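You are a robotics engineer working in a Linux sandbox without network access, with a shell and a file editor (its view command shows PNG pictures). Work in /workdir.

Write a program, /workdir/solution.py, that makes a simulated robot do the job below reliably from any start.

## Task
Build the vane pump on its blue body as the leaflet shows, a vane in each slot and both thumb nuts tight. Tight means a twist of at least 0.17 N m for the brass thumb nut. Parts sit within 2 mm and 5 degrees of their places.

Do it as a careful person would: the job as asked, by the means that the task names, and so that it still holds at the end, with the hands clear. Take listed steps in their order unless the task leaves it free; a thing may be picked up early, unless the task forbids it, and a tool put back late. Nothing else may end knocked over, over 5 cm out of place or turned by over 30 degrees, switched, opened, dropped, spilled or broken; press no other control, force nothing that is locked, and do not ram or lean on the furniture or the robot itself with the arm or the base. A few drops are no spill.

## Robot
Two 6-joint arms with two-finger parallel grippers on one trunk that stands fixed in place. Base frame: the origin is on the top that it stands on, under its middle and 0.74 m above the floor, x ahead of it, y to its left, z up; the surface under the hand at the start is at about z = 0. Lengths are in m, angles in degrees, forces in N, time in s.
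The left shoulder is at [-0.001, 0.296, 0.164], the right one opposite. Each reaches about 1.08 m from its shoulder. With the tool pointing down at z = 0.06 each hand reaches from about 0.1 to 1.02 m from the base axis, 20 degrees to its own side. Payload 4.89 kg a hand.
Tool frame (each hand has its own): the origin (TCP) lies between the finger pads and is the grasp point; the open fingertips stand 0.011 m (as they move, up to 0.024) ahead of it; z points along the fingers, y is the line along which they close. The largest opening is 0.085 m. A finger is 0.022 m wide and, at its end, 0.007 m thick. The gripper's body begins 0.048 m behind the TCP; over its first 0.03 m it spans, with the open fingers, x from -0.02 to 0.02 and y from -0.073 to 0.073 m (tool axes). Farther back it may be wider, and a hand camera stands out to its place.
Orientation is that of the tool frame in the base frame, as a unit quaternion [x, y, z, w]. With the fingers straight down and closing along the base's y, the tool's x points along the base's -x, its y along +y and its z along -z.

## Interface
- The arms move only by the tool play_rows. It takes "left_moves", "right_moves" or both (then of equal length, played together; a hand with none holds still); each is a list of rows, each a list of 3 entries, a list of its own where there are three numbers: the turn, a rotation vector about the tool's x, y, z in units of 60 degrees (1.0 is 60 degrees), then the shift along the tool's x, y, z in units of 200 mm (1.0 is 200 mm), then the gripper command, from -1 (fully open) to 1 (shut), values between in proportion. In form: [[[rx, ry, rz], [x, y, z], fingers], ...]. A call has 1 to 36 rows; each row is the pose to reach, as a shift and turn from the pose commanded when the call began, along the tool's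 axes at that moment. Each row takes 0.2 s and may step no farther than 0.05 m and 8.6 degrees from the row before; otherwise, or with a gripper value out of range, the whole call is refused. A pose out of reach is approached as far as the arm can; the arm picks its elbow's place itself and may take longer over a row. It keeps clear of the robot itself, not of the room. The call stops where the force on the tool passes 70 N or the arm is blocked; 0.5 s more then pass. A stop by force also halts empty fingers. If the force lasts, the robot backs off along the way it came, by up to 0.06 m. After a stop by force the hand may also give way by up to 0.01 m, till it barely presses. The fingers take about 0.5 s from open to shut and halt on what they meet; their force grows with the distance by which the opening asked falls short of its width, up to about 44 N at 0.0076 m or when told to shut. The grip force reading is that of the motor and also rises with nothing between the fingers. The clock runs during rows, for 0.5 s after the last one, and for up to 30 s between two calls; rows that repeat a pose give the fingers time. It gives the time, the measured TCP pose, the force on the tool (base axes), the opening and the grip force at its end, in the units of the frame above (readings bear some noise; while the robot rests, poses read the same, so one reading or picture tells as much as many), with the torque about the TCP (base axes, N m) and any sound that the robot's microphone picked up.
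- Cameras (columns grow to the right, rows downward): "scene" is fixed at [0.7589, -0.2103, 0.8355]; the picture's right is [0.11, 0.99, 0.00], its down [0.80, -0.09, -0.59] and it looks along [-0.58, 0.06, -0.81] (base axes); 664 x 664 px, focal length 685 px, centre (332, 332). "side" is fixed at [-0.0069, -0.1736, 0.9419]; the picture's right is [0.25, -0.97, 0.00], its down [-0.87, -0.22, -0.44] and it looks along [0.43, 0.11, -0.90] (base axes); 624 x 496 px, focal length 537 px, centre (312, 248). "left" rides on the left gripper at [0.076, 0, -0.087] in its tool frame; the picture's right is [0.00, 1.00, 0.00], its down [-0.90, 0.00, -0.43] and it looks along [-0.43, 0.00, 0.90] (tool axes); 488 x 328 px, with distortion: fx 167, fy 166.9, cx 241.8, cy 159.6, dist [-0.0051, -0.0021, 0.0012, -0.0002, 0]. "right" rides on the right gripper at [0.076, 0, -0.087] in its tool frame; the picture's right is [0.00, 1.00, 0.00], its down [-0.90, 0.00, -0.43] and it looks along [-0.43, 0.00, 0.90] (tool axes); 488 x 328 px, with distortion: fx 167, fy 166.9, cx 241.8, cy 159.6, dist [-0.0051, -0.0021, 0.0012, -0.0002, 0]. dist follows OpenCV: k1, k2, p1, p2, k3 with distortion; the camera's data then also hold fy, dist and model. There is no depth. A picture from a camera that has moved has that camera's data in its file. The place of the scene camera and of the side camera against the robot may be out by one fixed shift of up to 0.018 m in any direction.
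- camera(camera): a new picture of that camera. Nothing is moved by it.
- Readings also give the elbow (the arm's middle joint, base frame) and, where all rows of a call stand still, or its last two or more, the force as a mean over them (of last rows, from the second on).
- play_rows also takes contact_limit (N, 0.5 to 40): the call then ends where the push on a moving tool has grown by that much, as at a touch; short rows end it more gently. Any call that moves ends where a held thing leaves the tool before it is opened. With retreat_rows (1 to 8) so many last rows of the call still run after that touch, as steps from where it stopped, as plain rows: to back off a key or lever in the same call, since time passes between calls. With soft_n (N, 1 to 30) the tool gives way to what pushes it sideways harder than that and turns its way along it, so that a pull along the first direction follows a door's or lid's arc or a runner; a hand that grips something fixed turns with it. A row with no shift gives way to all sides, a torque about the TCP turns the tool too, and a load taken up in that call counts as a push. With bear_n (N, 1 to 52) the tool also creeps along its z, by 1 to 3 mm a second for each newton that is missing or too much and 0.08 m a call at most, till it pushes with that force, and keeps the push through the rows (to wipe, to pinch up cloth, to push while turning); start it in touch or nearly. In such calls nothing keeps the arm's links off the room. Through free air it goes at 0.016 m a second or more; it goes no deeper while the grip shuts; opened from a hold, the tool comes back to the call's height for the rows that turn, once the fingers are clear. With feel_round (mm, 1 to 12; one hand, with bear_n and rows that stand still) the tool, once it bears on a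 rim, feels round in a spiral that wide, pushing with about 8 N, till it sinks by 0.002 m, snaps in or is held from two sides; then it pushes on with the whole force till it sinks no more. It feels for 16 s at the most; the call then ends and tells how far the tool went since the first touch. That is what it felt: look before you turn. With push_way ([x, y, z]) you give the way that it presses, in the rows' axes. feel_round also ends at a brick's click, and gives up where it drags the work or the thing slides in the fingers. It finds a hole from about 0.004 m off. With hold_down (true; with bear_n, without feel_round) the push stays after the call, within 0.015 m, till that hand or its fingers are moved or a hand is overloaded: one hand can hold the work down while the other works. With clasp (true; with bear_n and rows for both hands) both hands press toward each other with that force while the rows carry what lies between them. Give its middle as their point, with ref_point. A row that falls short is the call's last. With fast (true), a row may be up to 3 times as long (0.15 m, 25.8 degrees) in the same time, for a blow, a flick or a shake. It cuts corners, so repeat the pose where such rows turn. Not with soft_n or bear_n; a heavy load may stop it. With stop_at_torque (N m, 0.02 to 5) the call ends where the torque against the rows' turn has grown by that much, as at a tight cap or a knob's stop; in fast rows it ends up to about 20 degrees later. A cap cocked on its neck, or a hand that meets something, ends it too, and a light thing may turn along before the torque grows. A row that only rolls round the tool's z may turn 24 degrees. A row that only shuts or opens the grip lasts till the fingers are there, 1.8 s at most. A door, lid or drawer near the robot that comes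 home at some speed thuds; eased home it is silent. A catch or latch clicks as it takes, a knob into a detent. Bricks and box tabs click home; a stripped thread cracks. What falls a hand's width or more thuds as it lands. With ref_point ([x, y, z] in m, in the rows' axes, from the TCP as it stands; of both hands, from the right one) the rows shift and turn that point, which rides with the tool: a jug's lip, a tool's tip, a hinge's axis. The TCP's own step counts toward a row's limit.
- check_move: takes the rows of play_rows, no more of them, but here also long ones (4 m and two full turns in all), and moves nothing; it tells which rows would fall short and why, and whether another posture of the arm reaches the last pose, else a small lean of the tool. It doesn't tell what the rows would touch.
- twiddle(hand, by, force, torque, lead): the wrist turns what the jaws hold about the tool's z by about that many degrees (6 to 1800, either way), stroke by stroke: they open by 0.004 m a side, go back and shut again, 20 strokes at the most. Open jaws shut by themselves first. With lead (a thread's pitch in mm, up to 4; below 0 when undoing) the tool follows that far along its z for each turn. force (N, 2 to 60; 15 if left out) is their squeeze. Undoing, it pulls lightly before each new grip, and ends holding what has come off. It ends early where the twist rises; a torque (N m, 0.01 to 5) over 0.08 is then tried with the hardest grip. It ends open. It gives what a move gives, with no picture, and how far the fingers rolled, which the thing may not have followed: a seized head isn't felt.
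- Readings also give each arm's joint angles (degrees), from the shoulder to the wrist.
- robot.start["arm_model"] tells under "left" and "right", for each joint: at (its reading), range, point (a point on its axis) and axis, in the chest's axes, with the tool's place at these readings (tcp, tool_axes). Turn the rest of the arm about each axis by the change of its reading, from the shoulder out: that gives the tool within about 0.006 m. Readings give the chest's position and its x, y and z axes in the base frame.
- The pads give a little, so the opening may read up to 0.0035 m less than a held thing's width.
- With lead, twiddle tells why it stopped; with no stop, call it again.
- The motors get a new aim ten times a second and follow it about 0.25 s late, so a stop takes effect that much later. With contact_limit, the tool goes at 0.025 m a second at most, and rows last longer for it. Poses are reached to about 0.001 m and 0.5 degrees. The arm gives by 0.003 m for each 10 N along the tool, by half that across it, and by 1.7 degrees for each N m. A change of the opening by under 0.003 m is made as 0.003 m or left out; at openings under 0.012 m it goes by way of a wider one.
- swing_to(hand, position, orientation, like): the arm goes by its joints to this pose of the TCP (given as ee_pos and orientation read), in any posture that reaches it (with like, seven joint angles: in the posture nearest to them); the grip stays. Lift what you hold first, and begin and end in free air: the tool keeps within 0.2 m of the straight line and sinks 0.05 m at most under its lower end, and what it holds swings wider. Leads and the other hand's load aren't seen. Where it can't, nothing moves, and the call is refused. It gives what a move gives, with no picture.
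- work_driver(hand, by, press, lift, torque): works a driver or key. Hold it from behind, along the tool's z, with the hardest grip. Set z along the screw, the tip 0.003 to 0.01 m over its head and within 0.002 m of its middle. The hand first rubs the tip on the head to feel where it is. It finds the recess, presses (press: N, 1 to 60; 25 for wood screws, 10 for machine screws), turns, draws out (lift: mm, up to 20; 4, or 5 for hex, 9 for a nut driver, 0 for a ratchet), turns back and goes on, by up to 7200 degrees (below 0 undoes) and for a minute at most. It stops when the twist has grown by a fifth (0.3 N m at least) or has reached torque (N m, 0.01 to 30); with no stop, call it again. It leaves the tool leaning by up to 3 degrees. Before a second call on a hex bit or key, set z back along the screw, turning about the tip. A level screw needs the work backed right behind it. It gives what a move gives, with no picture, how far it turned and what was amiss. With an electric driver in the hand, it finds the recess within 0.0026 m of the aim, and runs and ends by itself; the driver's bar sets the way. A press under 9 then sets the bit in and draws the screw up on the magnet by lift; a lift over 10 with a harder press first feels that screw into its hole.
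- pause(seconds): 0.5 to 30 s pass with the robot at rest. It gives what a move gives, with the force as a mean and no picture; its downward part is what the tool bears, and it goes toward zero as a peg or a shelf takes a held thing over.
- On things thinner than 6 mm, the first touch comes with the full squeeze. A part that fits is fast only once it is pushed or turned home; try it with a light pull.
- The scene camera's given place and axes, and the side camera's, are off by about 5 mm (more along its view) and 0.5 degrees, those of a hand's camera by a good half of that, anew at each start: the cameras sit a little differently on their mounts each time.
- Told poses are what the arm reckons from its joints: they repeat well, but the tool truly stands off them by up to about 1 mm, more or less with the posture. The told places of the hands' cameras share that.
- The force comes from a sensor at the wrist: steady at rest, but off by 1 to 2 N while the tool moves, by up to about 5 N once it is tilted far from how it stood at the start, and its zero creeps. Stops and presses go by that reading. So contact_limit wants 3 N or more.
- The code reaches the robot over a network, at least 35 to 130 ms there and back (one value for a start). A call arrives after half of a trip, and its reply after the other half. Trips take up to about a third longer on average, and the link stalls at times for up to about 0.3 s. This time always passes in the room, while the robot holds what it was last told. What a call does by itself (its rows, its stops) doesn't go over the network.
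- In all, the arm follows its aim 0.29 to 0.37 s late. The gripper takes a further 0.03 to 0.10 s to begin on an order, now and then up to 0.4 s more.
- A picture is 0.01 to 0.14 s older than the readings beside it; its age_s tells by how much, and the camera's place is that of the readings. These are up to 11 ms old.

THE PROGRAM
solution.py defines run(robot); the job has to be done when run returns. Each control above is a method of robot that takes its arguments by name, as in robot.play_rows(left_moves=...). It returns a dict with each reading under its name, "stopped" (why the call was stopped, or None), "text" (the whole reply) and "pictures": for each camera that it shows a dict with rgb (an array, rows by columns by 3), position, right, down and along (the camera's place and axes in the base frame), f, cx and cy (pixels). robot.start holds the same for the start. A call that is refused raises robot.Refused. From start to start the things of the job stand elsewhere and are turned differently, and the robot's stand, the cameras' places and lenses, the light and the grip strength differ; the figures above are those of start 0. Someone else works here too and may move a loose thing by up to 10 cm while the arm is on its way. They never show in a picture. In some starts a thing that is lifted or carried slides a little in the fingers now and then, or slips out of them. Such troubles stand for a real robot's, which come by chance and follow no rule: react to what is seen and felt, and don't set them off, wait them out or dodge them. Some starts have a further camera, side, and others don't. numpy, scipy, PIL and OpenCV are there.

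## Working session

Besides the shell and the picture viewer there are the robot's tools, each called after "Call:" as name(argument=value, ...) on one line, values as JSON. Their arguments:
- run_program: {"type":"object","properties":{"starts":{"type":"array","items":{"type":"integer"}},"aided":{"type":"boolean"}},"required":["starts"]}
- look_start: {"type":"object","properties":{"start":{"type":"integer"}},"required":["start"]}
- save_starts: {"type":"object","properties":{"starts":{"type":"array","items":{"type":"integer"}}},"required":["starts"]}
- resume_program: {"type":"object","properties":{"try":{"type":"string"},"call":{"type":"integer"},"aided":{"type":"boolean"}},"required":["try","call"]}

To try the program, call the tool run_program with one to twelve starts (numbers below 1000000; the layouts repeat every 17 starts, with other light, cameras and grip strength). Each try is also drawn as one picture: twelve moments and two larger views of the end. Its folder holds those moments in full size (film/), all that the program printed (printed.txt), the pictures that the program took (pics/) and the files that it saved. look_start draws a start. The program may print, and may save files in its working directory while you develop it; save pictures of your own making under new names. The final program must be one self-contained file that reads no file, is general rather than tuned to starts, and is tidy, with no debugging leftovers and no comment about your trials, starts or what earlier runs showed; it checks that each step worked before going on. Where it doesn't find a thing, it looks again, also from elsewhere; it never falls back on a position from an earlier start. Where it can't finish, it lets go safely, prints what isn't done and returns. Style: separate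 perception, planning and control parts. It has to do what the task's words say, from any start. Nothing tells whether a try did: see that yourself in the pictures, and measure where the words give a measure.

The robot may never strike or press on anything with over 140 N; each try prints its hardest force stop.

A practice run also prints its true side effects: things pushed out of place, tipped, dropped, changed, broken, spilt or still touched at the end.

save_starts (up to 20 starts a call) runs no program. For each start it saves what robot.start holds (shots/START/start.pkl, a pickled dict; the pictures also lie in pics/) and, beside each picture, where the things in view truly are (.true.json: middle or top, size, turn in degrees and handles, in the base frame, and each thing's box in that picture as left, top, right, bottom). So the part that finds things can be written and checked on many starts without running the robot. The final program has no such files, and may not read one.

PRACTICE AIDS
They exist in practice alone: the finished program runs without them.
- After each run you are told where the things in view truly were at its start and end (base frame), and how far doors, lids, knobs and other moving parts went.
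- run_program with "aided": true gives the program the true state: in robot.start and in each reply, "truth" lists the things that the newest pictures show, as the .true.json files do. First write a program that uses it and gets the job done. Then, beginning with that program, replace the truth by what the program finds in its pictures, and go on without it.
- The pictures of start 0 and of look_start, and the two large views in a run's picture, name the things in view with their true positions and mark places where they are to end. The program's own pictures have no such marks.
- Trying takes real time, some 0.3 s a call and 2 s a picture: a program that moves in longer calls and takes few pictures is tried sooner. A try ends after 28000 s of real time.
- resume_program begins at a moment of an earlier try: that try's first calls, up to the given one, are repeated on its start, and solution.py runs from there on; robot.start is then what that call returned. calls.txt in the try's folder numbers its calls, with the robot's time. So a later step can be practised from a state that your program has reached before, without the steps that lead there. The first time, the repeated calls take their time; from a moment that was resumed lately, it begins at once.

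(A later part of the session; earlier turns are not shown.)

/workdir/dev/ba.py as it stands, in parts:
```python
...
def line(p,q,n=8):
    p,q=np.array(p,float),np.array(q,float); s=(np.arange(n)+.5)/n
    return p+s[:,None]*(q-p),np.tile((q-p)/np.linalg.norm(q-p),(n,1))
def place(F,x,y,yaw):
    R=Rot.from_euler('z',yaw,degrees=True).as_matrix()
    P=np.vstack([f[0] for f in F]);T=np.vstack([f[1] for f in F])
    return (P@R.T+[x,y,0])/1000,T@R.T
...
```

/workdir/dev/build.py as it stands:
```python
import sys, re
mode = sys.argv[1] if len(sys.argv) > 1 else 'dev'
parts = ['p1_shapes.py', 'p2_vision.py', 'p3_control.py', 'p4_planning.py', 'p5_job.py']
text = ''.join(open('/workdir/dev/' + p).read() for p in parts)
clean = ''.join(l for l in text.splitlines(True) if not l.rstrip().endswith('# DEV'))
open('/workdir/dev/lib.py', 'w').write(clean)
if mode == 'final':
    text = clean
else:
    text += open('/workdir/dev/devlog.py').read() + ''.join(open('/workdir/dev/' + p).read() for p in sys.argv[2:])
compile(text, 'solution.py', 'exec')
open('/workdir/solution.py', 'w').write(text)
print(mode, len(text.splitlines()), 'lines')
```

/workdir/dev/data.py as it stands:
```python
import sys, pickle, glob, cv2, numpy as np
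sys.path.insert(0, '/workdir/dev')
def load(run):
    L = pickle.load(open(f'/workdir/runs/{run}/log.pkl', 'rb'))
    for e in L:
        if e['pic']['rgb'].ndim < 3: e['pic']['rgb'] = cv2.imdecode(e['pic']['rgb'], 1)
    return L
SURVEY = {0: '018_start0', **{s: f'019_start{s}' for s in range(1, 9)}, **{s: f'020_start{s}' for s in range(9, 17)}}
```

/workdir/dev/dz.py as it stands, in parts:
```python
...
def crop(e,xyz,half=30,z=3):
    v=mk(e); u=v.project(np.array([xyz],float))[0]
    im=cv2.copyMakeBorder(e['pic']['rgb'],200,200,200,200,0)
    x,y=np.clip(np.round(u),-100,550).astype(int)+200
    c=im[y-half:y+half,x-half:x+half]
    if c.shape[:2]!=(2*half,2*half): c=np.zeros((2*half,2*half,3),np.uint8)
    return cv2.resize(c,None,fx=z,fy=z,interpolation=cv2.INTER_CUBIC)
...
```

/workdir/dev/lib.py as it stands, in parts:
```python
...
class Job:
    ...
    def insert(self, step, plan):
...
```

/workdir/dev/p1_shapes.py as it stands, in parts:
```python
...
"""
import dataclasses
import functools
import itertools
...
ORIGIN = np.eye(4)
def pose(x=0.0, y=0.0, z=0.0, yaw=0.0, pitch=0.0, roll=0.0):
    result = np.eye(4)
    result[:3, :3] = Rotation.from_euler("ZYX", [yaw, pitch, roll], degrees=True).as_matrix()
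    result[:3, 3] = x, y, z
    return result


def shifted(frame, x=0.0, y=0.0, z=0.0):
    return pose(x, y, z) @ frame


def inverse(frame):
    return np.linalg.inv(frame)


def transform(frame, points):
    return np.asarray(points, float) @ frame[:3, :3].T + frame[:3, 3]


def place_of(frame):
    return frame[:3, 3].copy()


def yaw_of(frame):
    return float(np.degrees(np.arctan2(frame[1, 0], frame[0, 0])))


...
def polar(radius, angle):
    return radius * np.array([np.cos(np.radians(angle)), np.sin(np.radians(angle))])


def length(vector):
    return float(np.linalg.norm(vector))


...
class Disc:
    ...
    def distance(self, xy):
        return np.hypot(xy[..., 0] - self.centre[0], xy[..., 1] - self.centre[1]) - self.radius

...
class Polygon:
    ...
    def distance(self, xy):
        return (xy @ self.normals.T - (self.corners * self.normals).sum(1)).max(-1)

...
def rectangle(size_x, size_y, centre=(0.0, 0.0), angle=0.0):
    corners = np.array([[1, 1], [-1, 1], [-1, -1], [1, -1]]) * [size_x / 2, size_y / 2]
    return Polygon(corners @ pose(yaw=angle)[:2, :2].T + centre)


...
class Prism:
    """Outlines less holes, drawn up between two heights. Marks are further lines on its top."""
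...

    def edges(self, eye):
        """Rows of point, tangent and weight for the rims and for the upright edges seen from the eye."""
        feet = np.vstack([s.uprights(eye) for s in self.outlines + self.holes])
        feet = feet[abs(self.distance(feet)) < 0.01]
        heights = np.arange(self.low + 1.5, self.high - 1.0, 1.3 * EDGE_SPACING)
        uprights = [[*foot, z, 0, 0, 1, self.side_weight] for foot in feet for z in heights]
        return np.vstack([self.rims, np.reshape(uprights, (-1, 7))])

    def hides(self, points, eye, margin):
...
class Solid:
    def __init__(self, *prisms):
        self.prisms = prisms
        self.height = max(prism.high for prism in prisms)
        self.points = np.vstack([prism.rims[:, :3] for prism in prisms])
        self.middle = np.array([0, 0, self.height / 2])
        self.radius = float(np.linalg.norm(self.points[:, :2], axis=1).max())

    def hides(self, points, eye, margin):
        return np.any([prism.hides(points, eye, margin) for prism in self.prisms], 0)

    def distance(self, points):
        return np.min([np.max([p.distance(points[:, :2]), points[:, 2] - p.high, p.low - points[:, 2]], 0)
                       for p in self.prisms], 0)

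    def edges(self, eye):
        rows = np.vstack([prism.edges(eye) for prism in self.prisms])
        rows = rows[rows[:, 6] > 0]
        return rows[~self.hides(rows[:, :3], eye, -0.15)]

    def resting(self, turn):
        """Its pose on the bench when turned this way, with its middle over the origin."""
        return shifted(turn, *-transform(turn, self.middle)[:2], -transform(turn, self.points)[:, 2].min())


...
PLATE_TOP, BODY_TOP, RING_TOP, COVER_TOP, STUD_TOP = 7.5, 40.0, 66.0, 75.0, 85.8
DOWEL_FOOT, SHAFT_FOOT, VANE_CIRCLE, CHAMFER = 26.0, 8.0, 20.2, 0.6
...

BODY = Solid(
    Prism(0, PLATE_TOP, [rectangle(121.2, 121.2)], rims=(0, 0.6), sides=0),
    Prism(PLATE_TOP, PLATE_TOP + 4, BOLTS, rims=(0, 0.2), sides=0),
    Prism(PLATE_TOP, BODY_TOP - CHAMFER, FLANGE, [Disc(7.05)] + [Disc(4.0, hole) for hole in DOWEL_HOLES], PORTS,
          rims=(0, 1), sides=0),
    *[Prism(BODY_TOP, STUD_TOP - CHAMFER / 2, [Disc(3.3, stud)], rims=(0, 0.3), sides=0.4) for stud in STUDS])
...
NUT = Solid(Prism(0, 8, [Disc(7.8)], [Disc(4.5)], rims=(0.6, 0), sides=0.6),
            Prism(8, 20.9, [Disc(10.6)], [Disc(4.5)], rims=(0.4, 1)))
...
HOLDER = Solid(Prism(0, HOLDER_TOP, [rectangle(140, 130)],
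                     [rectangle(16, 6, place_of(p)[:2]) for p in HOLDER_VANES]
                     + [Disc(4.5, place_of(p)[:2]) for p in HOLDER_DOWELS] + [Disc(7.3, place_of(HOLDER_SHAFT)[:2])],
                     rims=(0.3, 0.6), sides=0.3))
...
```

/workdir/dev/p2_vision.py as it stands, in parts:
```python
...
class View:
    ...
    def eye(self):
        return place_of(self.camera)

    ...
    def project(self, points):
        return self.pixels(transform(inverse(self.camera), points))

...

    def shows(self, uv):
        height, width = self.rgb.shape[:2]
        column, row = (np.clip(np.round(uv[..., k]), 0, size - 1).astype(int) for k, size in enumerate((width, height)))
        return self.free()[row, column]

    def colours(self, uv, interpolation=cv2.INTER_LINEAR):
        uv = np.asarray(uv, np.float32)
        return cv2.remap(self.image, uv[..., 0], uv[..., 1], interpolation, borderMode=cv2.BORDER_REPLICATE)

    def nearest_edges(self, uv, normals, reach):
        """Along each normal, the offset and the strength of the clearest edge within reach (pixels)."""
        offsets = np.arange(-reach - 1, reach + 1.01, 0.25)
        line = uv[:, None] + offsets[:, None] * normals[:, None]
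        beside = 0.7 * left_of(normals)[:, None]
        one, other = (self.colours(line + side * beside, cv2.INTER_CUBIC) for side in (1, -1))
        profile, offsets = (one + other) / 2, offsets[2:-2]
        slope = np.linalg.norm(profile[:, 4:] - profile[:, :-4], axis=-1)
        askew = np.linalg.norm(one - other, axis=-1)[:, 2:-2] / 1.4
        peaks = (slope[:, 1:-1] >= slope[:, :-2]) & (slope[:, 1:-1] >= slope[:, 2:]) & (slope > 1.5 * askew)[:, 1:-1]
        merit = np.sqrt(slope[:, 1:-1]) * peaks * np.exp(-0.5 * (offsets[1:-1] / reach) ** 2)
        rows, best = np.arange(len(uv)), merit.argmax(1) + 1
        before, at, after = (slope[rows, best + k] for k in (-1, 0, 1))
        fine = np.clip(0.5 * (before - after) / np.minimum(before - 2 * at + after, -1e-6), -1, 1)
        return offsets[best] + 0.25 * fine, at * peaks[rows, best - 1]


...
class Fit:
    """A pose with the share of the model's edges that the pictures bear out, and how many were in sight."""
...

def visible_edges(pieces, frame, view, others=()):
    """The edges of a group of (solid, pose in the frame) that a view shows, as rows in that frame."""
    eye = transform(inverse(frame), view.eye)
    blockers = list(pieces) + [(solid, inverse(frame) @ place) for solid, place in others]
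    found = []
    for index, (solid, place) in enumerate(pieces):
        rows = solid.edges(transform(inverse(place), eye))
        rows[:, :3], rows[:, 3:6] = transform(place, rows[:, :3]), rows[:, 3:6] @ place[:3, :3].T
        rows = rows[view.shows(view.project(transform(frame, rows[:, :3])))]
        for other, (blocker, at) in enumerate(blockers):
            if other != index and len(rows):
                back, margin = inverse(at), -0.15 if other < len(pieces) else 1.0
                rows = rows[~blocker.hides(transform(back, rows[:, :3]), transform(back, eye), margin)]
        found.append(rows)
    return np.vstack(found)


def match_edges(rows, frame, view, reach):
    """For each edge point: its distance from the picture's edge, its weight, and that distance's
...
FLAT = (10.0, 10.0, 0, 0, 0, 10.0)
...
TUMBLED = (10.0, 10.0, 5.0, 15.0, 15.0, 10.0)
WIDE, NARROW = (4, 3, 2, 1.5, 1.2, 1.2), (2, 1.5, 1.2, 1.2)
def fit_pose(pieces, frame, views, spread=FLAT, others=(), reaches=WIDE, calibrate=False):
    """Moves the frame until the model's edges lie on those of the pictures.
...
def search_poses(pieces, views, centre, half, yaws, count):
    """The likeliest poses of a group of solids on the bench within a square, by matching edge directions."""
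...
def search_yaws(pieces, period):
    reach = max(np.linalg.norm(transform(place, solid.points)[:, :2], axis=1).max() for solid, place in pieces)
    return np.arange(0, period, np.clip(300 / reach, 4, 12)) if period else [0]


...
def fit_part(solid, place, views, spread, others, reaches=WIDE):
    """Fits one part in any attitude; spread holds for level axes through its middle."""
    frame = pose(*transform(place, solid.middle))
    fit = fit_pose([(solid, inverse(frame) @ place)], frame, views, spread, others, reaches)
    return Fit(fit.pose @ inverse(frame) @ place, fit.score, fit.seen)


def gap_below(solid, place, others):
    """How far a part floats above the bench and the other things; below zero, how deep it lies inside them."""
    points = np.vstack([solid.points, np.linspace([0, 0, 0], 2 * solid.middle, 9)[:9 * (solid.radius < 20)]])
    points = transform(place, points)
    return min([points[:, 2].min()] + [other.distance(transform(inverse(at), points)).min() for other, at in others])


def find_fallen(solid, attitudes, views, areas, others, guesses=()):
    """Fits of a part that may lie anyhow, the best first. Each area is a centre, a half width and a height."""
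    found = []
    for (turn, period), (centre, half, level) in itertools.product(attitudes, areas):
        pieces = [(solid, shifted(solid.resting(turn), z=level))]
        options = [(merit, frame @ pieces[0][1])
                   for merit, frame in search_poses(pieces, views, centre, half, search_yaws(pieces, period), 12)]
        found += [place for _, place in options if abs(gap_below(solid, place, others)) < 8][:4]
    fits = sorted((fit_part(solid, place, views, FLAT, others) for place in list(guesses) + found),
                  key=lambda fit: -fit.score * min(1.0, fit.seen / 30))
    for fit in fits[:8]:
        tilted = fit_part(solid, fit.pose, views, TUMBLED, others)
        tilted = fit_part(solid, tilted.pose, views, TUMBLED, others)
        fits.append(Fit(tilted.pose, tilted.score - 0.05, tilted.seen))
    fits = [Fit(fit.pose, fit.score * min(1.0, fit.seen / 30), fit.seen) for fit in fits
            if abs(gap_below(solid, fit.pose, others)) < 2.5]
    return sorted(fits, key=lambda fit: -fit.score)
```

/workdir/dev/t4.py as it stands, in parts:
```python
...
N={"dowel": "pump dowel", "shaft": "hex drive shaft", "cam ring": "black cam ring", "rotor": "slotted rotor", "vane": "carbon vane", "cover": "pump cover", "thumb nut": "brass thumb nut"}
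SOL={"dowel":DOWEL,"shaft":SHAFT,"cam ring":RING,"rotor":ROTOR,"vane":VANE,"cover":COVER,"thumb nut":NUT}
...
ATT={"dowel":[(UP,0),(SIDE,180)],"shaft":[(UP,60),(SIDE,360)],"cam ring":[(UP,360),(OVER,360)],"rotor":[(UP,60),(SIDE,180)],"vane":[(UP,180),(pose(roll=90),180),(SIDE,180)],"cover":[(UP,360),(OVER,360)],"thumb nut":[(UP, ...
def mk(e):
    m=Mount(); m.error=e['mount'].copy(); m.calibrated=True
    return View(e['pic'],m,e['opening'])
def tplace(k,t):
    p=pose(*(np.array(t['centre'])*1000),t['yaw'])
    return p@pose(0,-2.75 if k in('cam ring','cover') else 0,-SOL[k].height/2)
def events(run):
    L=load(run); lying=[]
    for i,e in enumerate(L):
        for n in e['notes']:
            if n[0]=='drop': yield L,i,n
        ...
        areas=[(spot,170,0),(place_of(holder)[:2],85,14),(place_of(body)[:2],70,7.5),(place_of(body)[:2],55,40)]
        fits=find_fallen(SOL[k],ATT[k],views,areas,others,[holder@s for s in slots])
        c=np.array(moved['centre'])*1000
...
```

```bash
cd /workdir/dev && python - <<'E'
import re
s=open('p1_shapes.py').read()
s=s.replace('''import dataclasses
import functools''','''import copy
import functools''')
s=s.replace('''        self.radius = float(np.linalg.norm(self.points[:, :2], axis=1).max())

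''','''        self.radius = float(np.linalg.norm(self.points[:, :2], axis=1).max())

    @functools.cached_property
    def core(self):
        """Points all through its inside."""
        step = 1.0 if self.radius < 20 else 3.0
        across = np.arange(-round(self.radius / step), round(self.radius / step) + 1) * step
        grid = np.stack(np.meshgrid(across, across, np.arange(1.2, self.height, 2 * step)), -1).reshape(-1, 3)
        return grid[self.distance(grid) < -1.1]

    def upper_side(self, place):
        """Points just under the faces that look upward at this pose."""
        upper = self.core[self.distance(self.core + (2.6 if self.radius < 20 else 7.0) * place[2, :3]) > 0]
        return upper[::len(upper) // 150 + 1]

''')
open('p1_shapes.py','w').write(s)
s=open('p2_vision.py').read()
s=s.replace('''    def shows(self, uv):''','''    def without(self, things):
        """The same view, blind to the edges of these (solid, pose) pairs."""
        free, rows = self.free().astype(np.uint8), visible_edges(things, ORIGIN, self)
        for one, other in zip(*(np.round(self.project(rows[:, :3] + side * rows[:, 3:6])).astype(int).tolist()
                                for side in (-1.8, 1.8))):
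            cv2.line(free, one, other, 0, 2)
        view = copy.copy(self)
        view._free = {self.mount.calibrated: free > 0}
        return view

    def shows(self, uv):''')
s=s.replace('''    def nearest_edges(self, uv''','''    def warmth(self, uv):
        """How much more red against blue these spots are than the wood that fills most of the picture."""
        spots, whole = ((rgb[..., 0] - rgb[..., 2]) / (rgb.sum(-1) + 15)
                        for rgb in (self.colours(uv[None])[0], self.image[self.free()][::20]))
        return spots - np.percentile(whole, 65)

    def nearest_edges(self, uv''')
i=s.index('def gap_below')
s=s[:i]+'''def gap_below(solid, place, others):
    """How far a part floats above the bench and the other things; below zero, how deep it lies inside them."""
    points = transform(place, np.vstack([solid.points, solid.core[::7]]))
    return min([points[:, 2].min()] + [other.distance(transform(inverse(at), points)).min() for other, at in others
                                       if length(place_of(at) - place_of(place)) < 250])


def colour_share(solid, place, views, others):
    """How much of a part's upper side has its colour: yellower than wood for brass, else greyer."""
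    matches = []
    for view in views:
        points = transform(place, solid.upper_side(place))
        points = points[view.shows(view.project(points))]
        for other, at in others:
            if len(points):
                points = points[~other.hides(transform(inverse(at), points), transform(inverse(at), view.eye), 0)]
        if len(points):
            warmth = view.warmth(view.project(points))
            matches += list(warmth > 0.05 if solid is NUT else warmth < -0.05)
    return float(np.mean(matches)) if matches else 0.0


def evidence(solid, place, views, blinded, others):
    """How well the pictures bear out a part at this pose, by its colour and by edges that nothing else explains."""
    in_sight = sum(visible_edges([(solid, ORIGIN)], place, view, others)[:, 6].sum() for view in views)
    fit = fit_pose([(solid, ORIGIN)], place, blinded, FLAT, others, ())
    edges = fit.score * min(1.0, fit.seen / max(0.7 * in_sight, 40))
    return Fit(place, edges * min(1.0, 0.2 + 1.3 * colour_share(solid, place, views, others)), in_sight)


def find_fallen(solid, attitudes, views, areas, others, guesses=()):
    """Fits of a part that may lie anyhow, the best first. Each area is a centre, a half width and a height."""
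    blinded = [view.without(others) for view in views]

    def judged(places, penalty=0.0):
        fits = [evidence(solid, place, views, blinded, others) for place in places]
        return sorted((Fit(fit.pose, fit.score - penalty, fit.seen) for fit in fits), key=lambda fit: -fit.score)

    found = list(guesses)
    for (turn, period), (centre, half, level) in itertools.product(attitudes, areas):
        pieces = [(solid, shifted(solid.resting(turn), z=level))]
        places = [frame @ pieces[0][1]
                  for _, frame in search_poses(pieces, blinded, centre, half, search_yaws(pieces, period), 14)]
        found += [place for place in places if abs(gap_below(solid, place, others)) < 8
                  and colour_share(solid, place, views, others) > 0.2][:4]
    fits = judged(fit_part(solid, place, views, FLAT, others).pose for place in found)
    leaning = [fit.pose for fit in fits[:6]]
    for _ in range(2):
        leaning = [fit_part(solid, place, views, TUMBLED, others).pose for place in leaning]
    fits = [fit for fit in fits + judged(leaning, 0.05) if abs(gap_below(solid, fit.pose, others)) < 2.0]
    return sorted(fits, key=lambda fit: -fit.score)
'''
s=s.replace('''    return np.vstack(found)


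def match_edges''','''    return np.vstack(found)


def match_edges''')
open('p2_vision.py','w').write(s)
E
python build.py && (python t4.py 029_start2 029_start5 029_start9 > /tmp/o1 2>&1 & python t4.py 029_start12 029_start14 029_start15 > /tmp/o2 2>&1; wait; cat /tmp/o1 /tmp/o2)
```

```text
dev 1498 lines
start2 28 thumb nut [412 -19  11] 0 dist 50 | true 0.76 n164 e0.9 tilt0 | false 0.30 n186 [405. -17.  10.] t0 5s 
start2 34 thumb nut [504 110  11] 180 dist 242 | true None | false 0.15 n189 [243. 173.  18.] t180 7s <<<<
start2 40 cam ring [ 86 168  13] 0 dist 42 | true 0.68 n1504 e0.5 tilt0 | false 0.17 n942 [241. 166.  53.] t0 9s 
start2 46 vane [170  15  18] 0 dist 49 | true 0.03 n140 e0.9 tilt0 | false 0.40 n180 [236. 142.  39.] t84 7s <<<<
start2 52 vane [211  59  18] 0 dist 1 | true 0.02 n136 e0.6 tilt0 | false 0.43 n170 [241. 154.  15.] t90 6s <<<<
start2 58 dowel [248 -22  18] 90 dist 67 | true 0.42 n99 e4.0 tilt90 | false 0.42 n147 [244. -14.  18.] t90 4s <<<<
start2 64 vane [204 -37  18] 1 dist 0 | true 0.02 n136 e0.2 tilt0 | false 0.39 n193 [243. -14.  21.] t90 6s <<<<
start2 69 shaft [257   9  53] 0 dist 2 | true 0.18 n282 e1.9 tilt0 | false 0.32 n352 [278.  95.  15.] t90 9s <<<<
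start2 75 dowel [260  57  29] 0 dist 2 | true 0.02 n158 e1.5 tilt0 | false 0.34 n144 [282. 110.  11.] t90 3s <<<<
start5 28 thumb nut [279  28  51] 0 dist 48 | true 0.66 n220 e2.0 tilt0 | false 0.32 n160 [241.  63.  18.] t90 6s 
start5 34 thumb nut [384  18  11] 0 dist 40 | true 0.73 n229 e1.4 tilt0 | false 0.10 n219 [322.  92.  50.] t0 6s 
start5 40 rotor [182 287  13] 0 dist 1 | true 0.86 n795 e1.6 tilt0 | false 0.28 n164 [229.  37.  34.] t90 6s 
start5 46 vane [200  -1   7] 90 dist 46 | true 0.78 n191 e0.9 tilt90 | false 0.49 n115 [245.  53.  15.] t90 5s 
start5 52 vane [ 208 -145   18] 0 dist 1 | true 0.17 n203 e4.3 tilt90 | false 0.50 n68 [240.  33.  42.] t90 4s <<<<
start5 58 dowel [248  15  12] 90 dist 7 | true None | false 0.39 n156 [255.  12.  44.] t90 3s <<<<
start5 64 vane [ 215 -193   18] 0 dist 1 | true 0.15 n202 e4.1 tilt90 | false 0.54 n126 [257.  15.  16.] t79 4s <<<<
start5 69 shaft [ 294 -134   53] 0 dist 2 | true 0.31 n292 e1.4 tilt0 | false 0.55 n231 [259.  -7.  15.] t90 6s <<<<
start5 75 dowel [286 -86  29] 0 dist 1 | true 0.03 n152 e1.0 tilt0 | false 0.77 n105 [247.  14.   9.] t89 4s <<<<
start9 28 thumb nut [159  -8  11] 0 dist 2 | true 0.84 n234 e1.7 tilt0 | false 0.19 n237 [198.  11.  51.] t90 6s 
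start9 34 thumb nut [337 -28  11] 90 dist 22 | true 0.44 n215 e1.0 tilt90 | false 0.44 n225 [330. -33.  11.] t90 5s 
start9 40 cam ring [135 123  13] 0 dist 43 | true 0.79 n1522 e1.1 tilt0 | false 0.20 n865 [-5.  3. 13.] t0 8s 
start9 46 vane [ 186 -226   27] 0 dist 37 | true None | false 0.48 n129 [ 67. -19.   9.] t86 4s <<<<
start9 52 vane [190 -75   3] 90 dist 70 | true 0.82 n201 e0.6 tilt90 | false 0.36 n201 [194. -68.  10.] t90 6s 
start9 58 dowel [213 -66  10] 75 dist 33 | true 0.36 n178 e2.9 tilt78 | false 0.38 n166 [209. -50.  44.] t90 3s <<<<
start9 63 shaft [284 -80   7] 90 dist 42 | true 0.43 n368 e0.7 tilt90 | false 0.43 n363 [265. -80.   8.] t90 6s <<<<
start9 69 dowel [ 266 -174   29] 0 dist 1 | true 0.03 n155 e1.4 tilt0 | false 0.65 n108 [ 436. -202.    4.] t90 3s <<<<
start12 28 thumb nut [297  40  51] 0 dist 46 | true 0.68 n223 e0.9 tilt0 | false 0.32 n158 [240.  66.  18.] t90 8s 
start12 34 thumb nut [ 338 -141   11] 0 dist 2 | true 0.69 n235 e1.6 tilt0 | false 0.17 n218 [ 249. -161.   25.] t90 5s 
start12 40 cover [139 104  13] 0 dist 36 | true 0.81 n1151 e0.9 tilt0 | false 0.23 n1153 [154. 128.  12.] t0 8s 
start12 49 vane [179 -29   3] 90 dist 46 | true 0.75 n213 e1.6 tilt90 | false 0.44 n142 [244.  53.  15.] t90 7s 
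start12 55 dowel [197 -78  18] 90 dist 73 | true 0.61 n170 e0.6 tilt97 | false 0.46 n164 [191. -82.  18.] t90 4s 
start12 61 vane [128 -64  18] 0 dist 2 | true 0.17 n192 e1.9 tilt90 | false 0.53 n132 [-39. -22.   7.] t90 6s <<<<
start12 66 shaft [223 -90  62] 0 dist 36 | true 0.40 n329 e1.4 tilt0 | false 0.30 n356 [297.  -4.  15.] t90 7s 
start14 31 thumb nut [ 385 -302   11] 0 dist 1 | true 0.79 n228 e0.8 tilt0 | false 0.29 n224 [ 259. -434.   10.] t0 6s 
start14 37 rotor [ 86 274  13] 0 dist 3 | true 0.78 n780 e0.7 tilt0 | false 0.68 n239 [-56. 442.  26.] t90 5s 
start14 43 vane [ 170 -235   18] 0 dist 97 | true 0.03 n115 e0.6 tilt0 | false 0.39 n92 [ 241. -109.   10.] t90 4s <<<<
start14 49 vane [ 189 -195    3] 90 dist 76 | true 0.71 n184 e1.0 tilt90 | false 0.51 n200 [ 193. -193.   16.] t90 5s 
start14 55 dowel [ 284 -295   29] 0 dist 1 | true 0.02 n154 e1.5 tilt0 | false 0.55 n84 [ 295. -106.   11.] t90 2s <<<<
start14 61 vane [ 239 -312   18] 0 dist 1 | true 0.02 n142 e1.3 tilt0 | false 0.46 n128 [ 337. -108.   10.] t90 4s <<<<
start14 66 shaft [ 350 -198    7] 90 dist 87 | true 0.44 n350 e0.9 tilt90 | false 0.37 n333 [ 361. -188.    8.] t90 7s 
start14 72 dowel [ 251 -205   29] 0 dist 1 | true 0.03 n153 e0.8 tilt0 | false 0.30 n166 [ 283. -104.   11.] t90 3s <<<<
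start15 28 thumb nut [450 -63  11] 0 dist 167 | true 0.79 n149 e0.9 tilt0 | false 0.36 n148 [444. -57.  10.] t0 7s 
start15 34 thumb nut [396 -13  11] 0 dist 44 | true 0.84 n225 e1.5 tilt0 | false [] 5s 
start15 40 cam ring [161 248  13] 0 dist 51 | true 0.78 n1493 e1.8 tilt0 | false 0.22 n1094 [260. 102.  53.] t0 9s 
start15 46 vane [174 -93  18] 0 dist 68 | true 0.07 n138 e1.2 tilt0 | false 0.51 n103 [243.  58.  15.] t90 5s <<<<
start15 52 vane [268 -24   3] 90 dist 62 | true 0.82 n203 e2.1 tilt90 | false 0.25 n152 [244.  88.  10.] t90 5s 
start15 58 dowel [ 258 -112   29] 0 dist 2 | true 0.03 n155 e0.6 tilt0 | false 0.53 n110 [271.  13.  11.] t90 3s <<<<
start15 64 vane [232 -46   3] 90 dist 87 | true 0.79 n199 e2.0 tilt90 | false 0.24 n74 [297. 107.  12.] t73 5s 
start15 69 shaft [ 247 -159   53] 0 dist 2 | true 0.32 n298 e1.4 tilt0 | false 0.62 n191 [300.  -8.  15.] t90 6s <<<<
start15 75 dowel [ 238 -194   38] 0 dist 60 | true None | false 0.49 n109 [281.  -6.  11.] t90 3s <<<<
```

```bash
cd /workdir/dev && cat > t6.py <<'E'
from t4 import *
def setup(run, want):
    for L,i,(_,k,first,spot,body,holder) in events(run):
        if first!=want: continue
        views=[mk(e) for e in L[first:i+1]]
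        before=[t for t in L[first-1]['truth'] or [] if t['name']==N[k]]
        now=[t for t in L[i]['truth'] if t['name']==N[k]]
        moved=max(now,key=lambda t:min([length(np.array(t['centre'])-b['centre']) for b in before] or [1]))
        others=[(BODY,body),(HOLDER,holder)]
        for kk,nn in N.items():
            others+=[(SOL[kk],tplace(kk,t)) for t in L[i]['truth'] if t['name']==nn and t is not moved and t['tilt']<4]
        return k,views,moved,others,body,holder
if __name__=='__main__':
    for run,want in [('029_start2',46),('029_start2',75),('029_start14',55),('029_start5',69)]:
        k,views,moved,others,body,holder=setup(run,want)
        f=fit_part(SOL[k],tplace(k,moved),views,FLAT,others)
        bl=[v.without(others) for v in views]
        g=fit_pose([(SOL[k],ORIGIN)],f.pose,bl,FLAT,others,())
        print(k,f.score,f.seen,g.score,g.seen,colour_share(SOL[k],f.pose,views,others),gap_below(SOL[k],f.pose,others))
    ims=[v.rgb*(0.4+0.6*v.free()[...,None]) for v in bl[:2]]
    cv2.imwrite('/tmp/a.png',cv2.resize(np.vstack(ims).astype(np.uint8)[...,::-1],None,fx=2,fy=2))
E
python t6.py
```

```text
vane 0.600485781604595 82.93178062483247 0.6566113085096615 20.08405712888213 0.0 -0.635617528103257
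dowel 0.4344805942915342 62.89611805467074 0.45541051753784517 31.15012201164513 0.0 -0.46829923329074674
dowel 0.45996888801851754 60.086538305240964 0.5465464085845381 25.597947560654426 0.0 0.028247569680615037
shaft 0.590587898897278 131.1954407544717 0.6647400556186778 94.33233315924163 0.803030303030303 0.378639304014893
```

View /tmp/a.png

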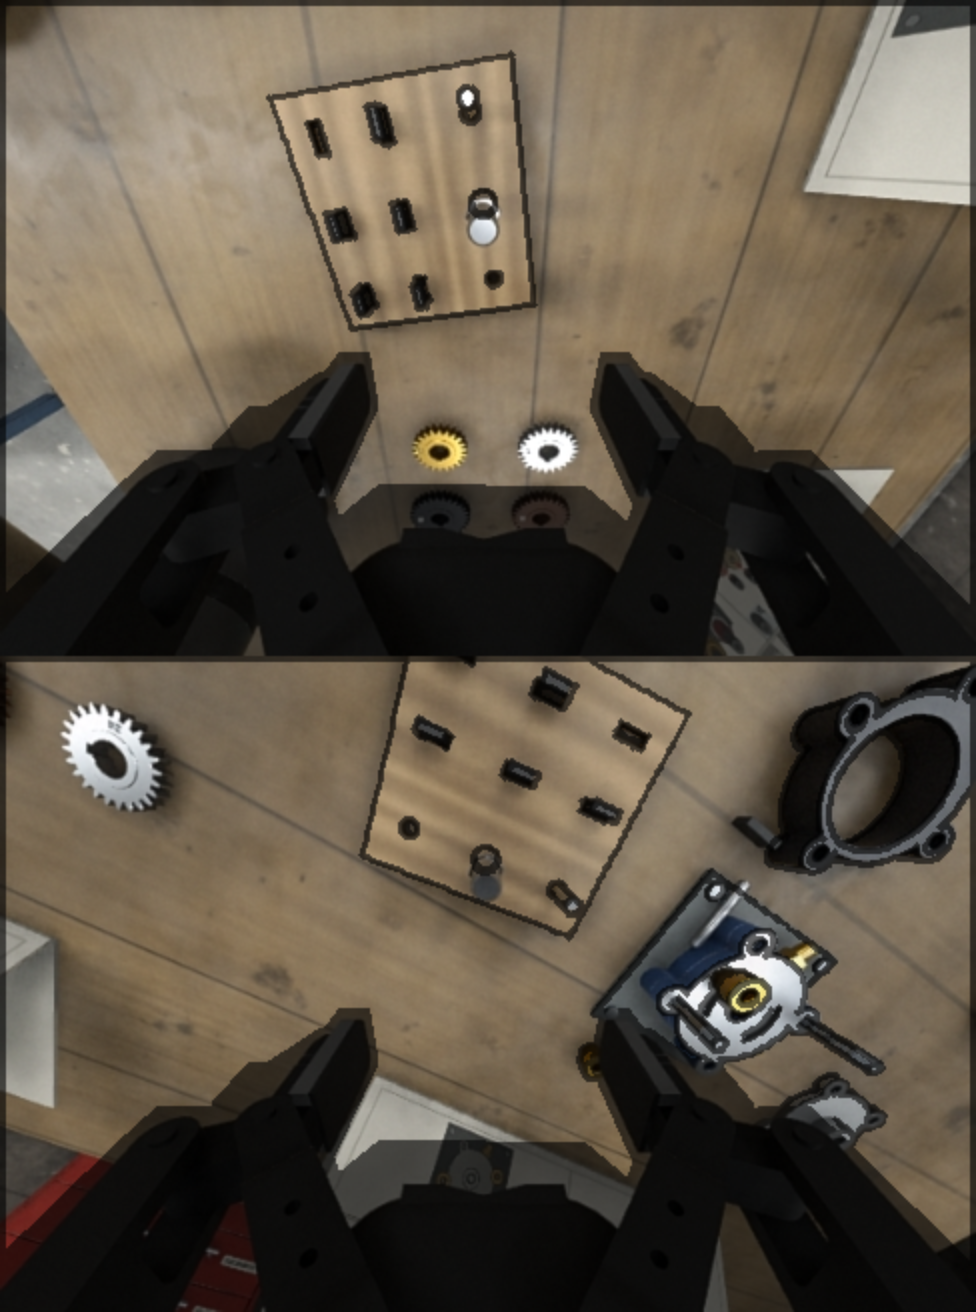

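```bash
cd /workdir/dev && cat > /tmp/x.py <<'E'
import sys; sys.path.insert(0,'/workdir/dev')
from t4 import *
from dz import crop
L=load('029_start5')
body=[n for e in L for n in e['notes'] if n[0]=='drop'][0][4]
print(place_of(body),yaw_of(body))
tiles=[]
for i,e in enumerate(L):
    if e['mount'] is None or e['side']!='right' or not e['calibrated']: continue
    v=mk(e)
    for sx in (-1,1):
        p=transform(body,[sx*50,0,22]); eye=transform(inverse(body),v.eye)
        if v.shows(v.project(p[None]))[0] and not BODY.hides(np.array([[sx*50.,0,22]]),eye,0)[0] and length(v.eye-p)<270 and abs(eye[1])>60:
            u=v.project(p[None])[0]; c=crop(e,p,25,6).copy()
            for q in itertools.product((sx*40,sx*50,sx*60),(0,),(22,)):
                w=(v.project(transform(body,[q]))[0]-np.round(u)+25.5)*6
                cv2.circle(c,tuple(w.astype(int).tolist()),2,(255,0,0),-1)
            cv2.putText(c,f'{i} {sx}',(3,14),0,0.5,(255,255,255)); tiles.append(c)
print(len(tiles)); tiles=tiles[:12]
while len(tiles)%4: tiles.append(tiles[0]*0)
cv2.imwrite('/tmp/a.png',np.vstack([np.hstack(tiles[i:i+4]) for i in range(0,len(tiles),4)])[...,::-1])
E
python /tmp/x.py
```

```text
[289.73665278  53.63712231   0.        ] -90.06779269472014
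4
```

View /tmp/a.png

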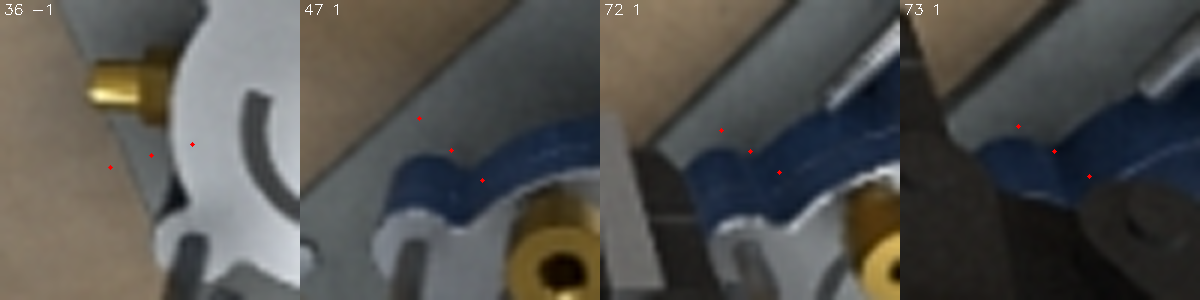

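```bash
cd /workdir/dev && cat > /tmp/x.py <<'E'
import sys; sys.path.insert(0,'/workdir/dev')
from t4 import *
L=load('029_start12')
body=[n for e in L for n in e['notes'] if n[0]=='drop'][0][4]
mount=[e['mount'] for e in L if e['side']=='right' and e['calibrated']][-1]
tiles=[]
g=np.arange(-75,75,0.4)
for i,e in enumerate(L):
    if e['mount'] is None or e['side']!='right': continue
    e['mount']=mount
    v=mk(e); eye=transform(inverse(body),v.eye)
    if length(eye[:2])>150 or eye[2]>240: continue
    P=np.stack([*np.meshgrid(g,-g),np.full((len(g),len(g)),21.)],-1)
    c=v.colours(v.project(transform(body,P)),cv2.INTER_CUBIC).clip(0,255).astype(np.uint8)
    for r in (40,50,60): cv2.circle(c,(187,187),int(r/0.4),(255,0,0),1)
    cv2.putText(c,f'{i} {eye.round()}',(3,14),0,0.5,(255,255,255)); tiles.append(c)
print(len(tiles)); tiles=tiles[:9]
while len(tiles)%3: tiles.append(tiles[0]*0)
cv2.imwrite('/tmp/a.png',np.vstack([np.hstack(tiles[i:i+3]) for i in range(0,len(tiles),3)])[...,::-1])
E
python /tmp/x.py
```

```text
21
```

View /tmp/a.png

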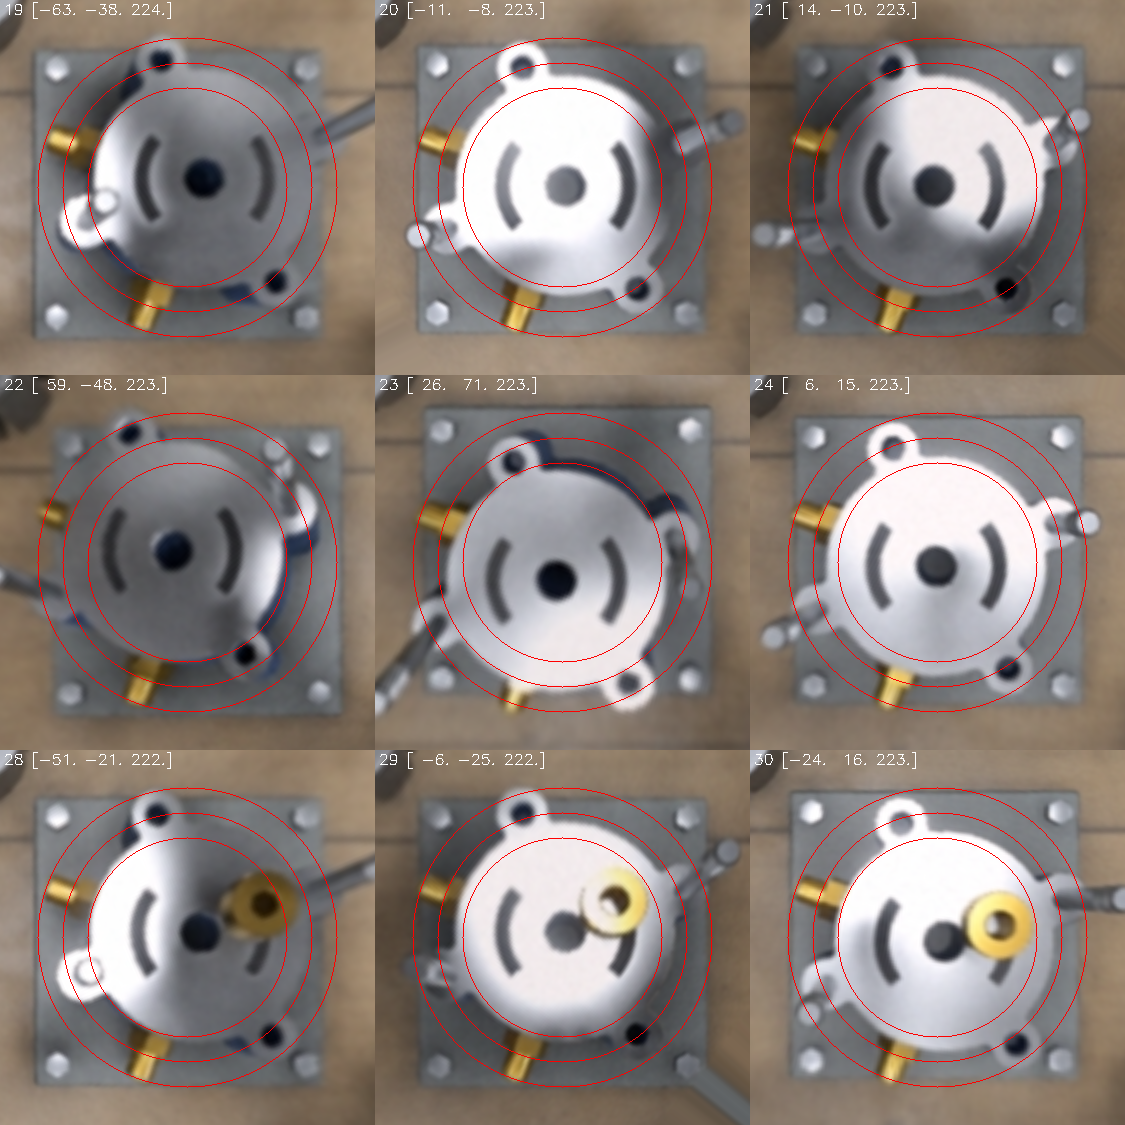

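```bash
cd /workdir/dev && python - <<'E'
s=open('p1_shapes.py').read()
s=s.replace('''np.arange(1.2, self.height, 2 * step))''','''np.arange(1.2, self.height, step))''')
s=s.replace('''    def edges(self, eye):
        rows = np.vstack([prism.edges(eye) for prism in self.prisms])
        rows = rows[rows[:, 6] > 0]
''','''    def edges(self, eye, faint=False):
        rows = np.vstack([prism.edges(eye) for prism in self.prisms])
        rows = rows[(rows[:, 6] > 0) | faint]
''')
s=s.replace('''
BODY = Solid(''','''FITTINGS = [rectangle(22, 12, polar(49, angle), angle) for angle in (160, 250)]

BODY = Solid(''')
s=s.replace('''    Prism(PLATE_TOP, BODY_TOP - CHAMFER,''','''    Prism(15, 27, FITTINGS, rims=(0, 0), sides=0),
    Prism(PLATE_TOP, BODY_TOP - CHAMFER,''')
open('p1_shapes.py','w').write(s)
s=open('p2_vision.py').read()
s=s.replace('def visible_edges(pieces, frame, view, others=()):','def visible_edges(pieces, frame, view, others=(), faint=False):')
s=s.replace('rows = solid.edges(transform(inverse(place), eye))','rows = solid.edges(transform(inverse(place), eye), faint)')
s=s.replace('visible_edges(things, ORIGIN, self)','visible_edges(things, ORIGIN, self, faint=True)')
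i=s.index('def evidence')
s=s[:i]+'''def evidence(solid, place, views, others, blinded=None):
    """How well the pictures bear out a part at this pose, by its edges and its colour.

    With views that are blinded to the other things, edges that those explain count for nothing.
    """
    in_sight = sum(visible_edges([(solid, ORIGIN)], place, view, others)[:, 6].sum() for view in views)
    fit = fit_pose([(solid, ORIGIN)], place, blinded or views, FLAT, others, ())
    edges = fit.score * min(1.0, fit.seen / max(0.7 * in_sight, 15 * len(views)))
    return Fit(place, edges * min(1.0, 0.2 + 1.3 * colour_share(solid, place, views, others)), in_sight)


def find_fallen(solid, attitudes, views, areas, others):
    """Fits of a part that may lie anyhow, the best first. Each area is a centre, a half width and a height."""
    blinded = [view.without(others) for view in views]

    def judged(places, penalty=0.0):
        fits = [evidence(solid, place, views, others, blinded) for place in places]
        return sorted((Fit(fit.pose, fit.score - penalty, fit.seen) for fit in fits), key=lambda fit: -fit.score)

    found = []
    for (turn, period), (centre, half, level) in itertools.product(attitudes, areas):
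        pieces = [(solid, shifted(solid.resting(turn), z=level))]
        places = [frame @ pieces[0][1]
                  for _, frame in search_poses(pieces, blinded, centre, half, search_yaws(pieces, period), 14)]
        found += [place for place in places if abs(gap_below(solid, place, others)) < 8
                  and colour_share(solid, place, views, others) > 0.2][:4]
    fits = judged(fit_part(solid, place, views, FLAT, others).pose for place in found)
    leaning = [fit.pose for fit in fits[:6]]
    for _ in range(2):
        leaning = [fit_part(solid, place, views, TUMBLED, others).pose for place in leaning]
    fits = [fit for fit in fits + judged(leaning, 0.05) if abs(gap_below(solid, fit.pose, others)) < 2.0]
    return sorted(fits, key=lambda fit: -fit.score)
'''
open('p2_vision.py','w').write(s)
s=open('t4.py').read()
s=s.replace("fits=find_fallen(SOL[k],ATT[k],views,areas,others,[holder@s for s in slots])","""fits=find_fallen(SOL[k],ATT[k],views,areas,others)
        sl=[evidence(SOL[k],fit_part(SOL[k],holder@s,views,(.5,.5,0,0,0,0),others,NARROW).pose,views,others) for s in slots if all(length(place_of(holder@s)-place_of(p))>4 for _,p in others[2:])]
        print('     slots',[round(f.score,2) for f in sl]) if sl else 0
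        fits=[f for f in sl if f.score>0.3]+fits""")
open('t4.py','w').write(s)
E
python build.py && (python t4.py 029_start2 029_start5 029_start9 > /tmp/o1 2>&1 & python t4.py 029_start12 029_start14 029_start15 > /tmp/o2 2>&1; wait; cat /tmp/o1 /tmp/o2 | sed 's/np.float64//g' | tr '\n' '|' | sed 's/|start/ start/g; s/s |/s\n/g; s/<<<<|/<<<<\n/g; s/s  start/s\nstart/g; s/<<<< start/<<<<\nstart/g')
```

```text
dev 1503 lines
start2 28 thumb nut [412 -19  11] 0 dist 50 | true 0.76 n164 e0.9 tilt0 | false 0.30 n186 [405. -17.  10.] t0 6s
start2 34 thumb nut [504 110  11] 180 dist 242 | true None | false 0.07 n243 [293. 202.  50.] t180 5s <<<<
start2 40 cam ring [ 86 168  13] 0 dist 42 | true 0.68 n1504 e0.5 tilt0 | false 0.17 n1520 [ 94. 180.  13.] t0 8s
     slots [(0.43)] start2 46 vane [170  15  18] 0 dist 49 | true 0.43 n140 e0.7 tilt0 | false 0.33 n144 [243. 157.  15.] t90 7s
     slots [(0.5)] start2 52 vane [211  59  18] 0 dist 1 | true 0.50 n136 e0.7 tilt0 | false 0.39 n130 [242. 149.  15.] t90 6s
     slots [(0.04)] start2 58 dowel [248 -22  18] 90 dist 67 | true 0.45 n138 e1.3 tilt90 | false 0.42 n147 [244. -14.  18.] t90 4s
     slots [(0.45)] start2 64 vane [204 -37  18] 1 dist 0 | true 0.45 n137 e0.5 tilt0 | false 0.30 n121 [263. 156.  47.] t86 4s
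     slots [(0.23)] start2 69 shaft [257   9  53] 0 dist 2 | true None | false 0.25 n211 [316. 159.  48.] t90 6s <<<<
     slots [(0.24), (0.04)] start2 75 dowel [260  57  29] 0 dist 2 | true None | false 0.20 n166 [278. 134.  44.] t90 4s <<<<
start5 28 thumb nut [279  28  51] 0 dist 48 | true 0.65 n220 e2.0 tilt0 | false 0.25 n220 [280.  20.  50.] t0 5s
start5 34 thumb nut [384  18  11] 0 dist 40 | true 0.73 n229 e1.4 tilt0 | false 0.09 n219 [322.  92.  50.] t0 5s
start5 40 rotor [182 287  13] 0 dist 1 | true 0.86 n795 e1.6 tilt0 | false 0.25 n107 [272.  91.  53.] t0 7s
     slots [(0.04)] start5 46 vane [200  -1   7] 90 dist 46 | true 0.78 n191 e0.9 tilt90 | false 0.48 n119 [244.  51.  15.] t90 6s
     slots [(0.04), (0.47)] start5 52 vane [ 208 -145   18] 0 dist 1 | true 0.47 n144 e1.4 tilt0 | false 0.43 n66 [268.  77.  53.] t0 5s
     slots [0.0] start5 58 dowel [248  15  12] 90 dist 7 | true None | false 0.46 n166 [253.   8.  11.] t90 4s <<<<
     slots [(0.06), (0.52)] start5 64 vane [ 215 -193   18] 0 dist 1 | true 0.52 n142 e1.6 tilt0 | false 0.43 n130 [256.  11.  15.] t90 5s
     slots [(0.38)] start5 69 shaft [ 294 -134   53] 0 dist 2 | true 0.38 n296 e1.4 tilt0 | false 0.43 n231 [299. -12.  15.] t90 5s
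     slots [(0.31), (0.05)] start5 75 dowel [286 -86  29] 0 dist 1 | true 0.31 n147 e0.9 tilt0 | false 0.69 n103 [253.   9.  11.] t90 4s
start9 28 thumb nut [159  -8  11] 0 dist 2 | true 0.84 n234 e1.7 tilt0 | false 0.19 n236 [196.  15.  51.] t90 6s
start9 34 thumb nut [337 -28  11] 90 dist 22 | true 0.44 n215 e1.0 tilt90 | false 0.44 n225 [330. -33.  11.] t90 5s
start9 40 cam ring [135 123  13] 0 dist 43 | true 0.79 n1522 e1.1 tilt0 | false 0.20 n865 [-5.  3. 13.] t0 7s
     slots [(0.06)] start9 46 vane [ 186 -226   27] 0 dist 37 | true 0.58 n170 e0.8 tilt0 | false 0.49 n129 [ 67. -19.   9.] t86 5s
     slots [0.07, 0.02] start9 52 vane [190 -75   3] 90 dist 70 | true 0.82 n201 e0.6 tilt90 | false 0.36 n201 [194. -68.  10.] t90 6s
     slots [0.16] start9 58 dowel [213 -66  10] 75 dist 33 | true 0.36 n178 e2.9 tilt78 | false 0.38 n166 [209. -50.  44.] t90 4s <<<<
     slots [0.09] start9 63 shaft [284 -80   7] 90 dist 42 | true 0.43 n368 e0.7 tilt90 | false 0.43 n363 [265. -80.   8.] t90 6s <<<<
     slots [(0.31), (0.05)] start9 69 dowel [ 266 -174   29] 0 dist 1 | true 0.31 n150 e0.8 tilt0 | false 0.65 n108 [ 436. -202.    4.] t90 3s
start12 28 thumb nut [297  40  51] 0 dist 46 | true 0.68 n223 e0.9 tilt0 | false 0.09 n227 [300.  30.  50.] t180 6s
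start12 34 thumb nut [ 338 -141   11] 0 dist 2 | true 0.69 n235 e1.6 tilt0 | false 0.17 n218 [ 249. -161.   25.] t90 5s
start12 40 cover [139 104  13] 0 dist 36 | true 0.81 n1151 e0.9 tilt0 | false 0.23 n1153 [154. 128.  12.] t0 7s
     slots [(0.03)] start12 49 vane [179 -29   3] 90 dist 46 | true 0.75 n213 e1.6 tilt90 | false 0.32 n85 [297.  44.  42.] t90 6s
     slots [(0.15)] start12 55 dowel [197 -78  18] 90 dist 73 | true 0.61 n170 e0.6 tilt97 | false 0.46 n164 [191. -82.  18.] t90 5s
     slots [(0.07), (0.53)] start12 61 vane [128 -64  18] 0 dist 2 | true 0.53 n136 e1.5 tilt0 | false 0.53 n132 [-39. -22.   7.] t90 6s
     slots [(0.05)] start12 66 shaft [223 -90  62] 0 dist 36 | true 0.40 n329 e1.4 tilt0 | false 0.20 n356 [297.  -4.  15.] t90 6s
start14 31 thumb nut [ 385 -302   11] 0 dist 1 | true 0.79 n228 e0.8 tilt0 | false 0.29 n224 [ 259. -434.   10.] t0 5s
start14 37 rotor [ 86 274  13] 0 dist 3 | true 0.78 n780 e0.7 tilt0 | false 0.68 n239 [-56. 442.  26.] t90 4s
     slots [(0.57)] start14 43 vane [ 170 -235   18] 0 dist 97 | true 0.57 n115 e1.0 tilt0 | false 0.38 n133 [ 109. -475.   13.] t0 5s
     slots [(0.04)] start14 49 vane [ 189 -195    3] 90 dist 76 | true 0.71 n184 e1.0 tilt90 | false 0.51 n200 [ 193. -193.   16.] t90 6s
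     slots [(0.26)] start14 55 dowel [ 284 -295   29] 0 dist 1 | true None | false 0.43 n84 [ 295. -106.   11.] t90 3s <<<<
     slots [(0.03), (0.41)] start14 61 vane [ 239 -312   18] 0 dist 1 | true 0.41 n143 e1.4 tilt0 | false 0.36 n132 [ 355. -442.    2.] t90 5s
     slots [(0.05)] start14 66 shaft [ 350 -198    7] 90 dist 87 | true 0.44 n350 e0.9 tilt90 | false 0.37 n333 [ 361. -188.    8.] t90 6s
     slots [(0.26)] start14 72 dowel [ 251 -205   29] 0 dist 1 | true None | false 0.30 n166 [ 269. -107.   11.] t90 4s <<<<
start15 28 thumb nut [450 -63  11] 0 dist 167 | true 0.79 n149 e0.9 tilt0 | false 0.36 n148 [444. -57.  10.] t0 5s
start15 34 thumb nut [396 -13  11] 0 dist 44 | true 0.84 n225 e1.5 tilt0 | false [] 5s
start15 40 cam ring [161 248  13] 0 dist 51 | true 0.78 n1493 e1.8 tilt0 | false 0.19 n813 [238.  46.  53.] t0 7s
     slots [(0.66)] start15 46 vane [174 -93  18] 0 dist 68 | true 0.66 n138 e1.2 tilt0 | false 0.37 n82 [241.  54.  15.] t90 5s
     slots [0.06] start15 52 vane [268 -24   3] 90 dist 62 | true 0.82 n203 e2.1 tilt90 | false 0.52 n126 [263. -17.   2.] t90 5s
     slots [(0.25)] start15 58 dowel [ 258 -112   29] 0 dist 2 | true None | false 0.50 n110 [270.   7.  11.] t88 4s <<<<
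     slots [0.06, 0.04] start15 64 vane [232 -46   3] 90 dist 87 | true 0.79 n199 e2.0 tilt90 | false 0.25 n196 [360. 120.  20.] t0 5s
     slots [(0.37)] start15 69 shaft [ 247 -159   53] 0 dist 2 | true 0.37 n298 e1.5 tilt0 | false 0.23 n314 [ 248. -158.   62.] t0 5s
     slots [(0.02)] start15 75 dowel [ 238 -194   38] 0 dist 60 | true 0.40 n165 e1.3 tilt0 | false 0.48 n100 [268.   9.  11.] t90 3s <<<<
```

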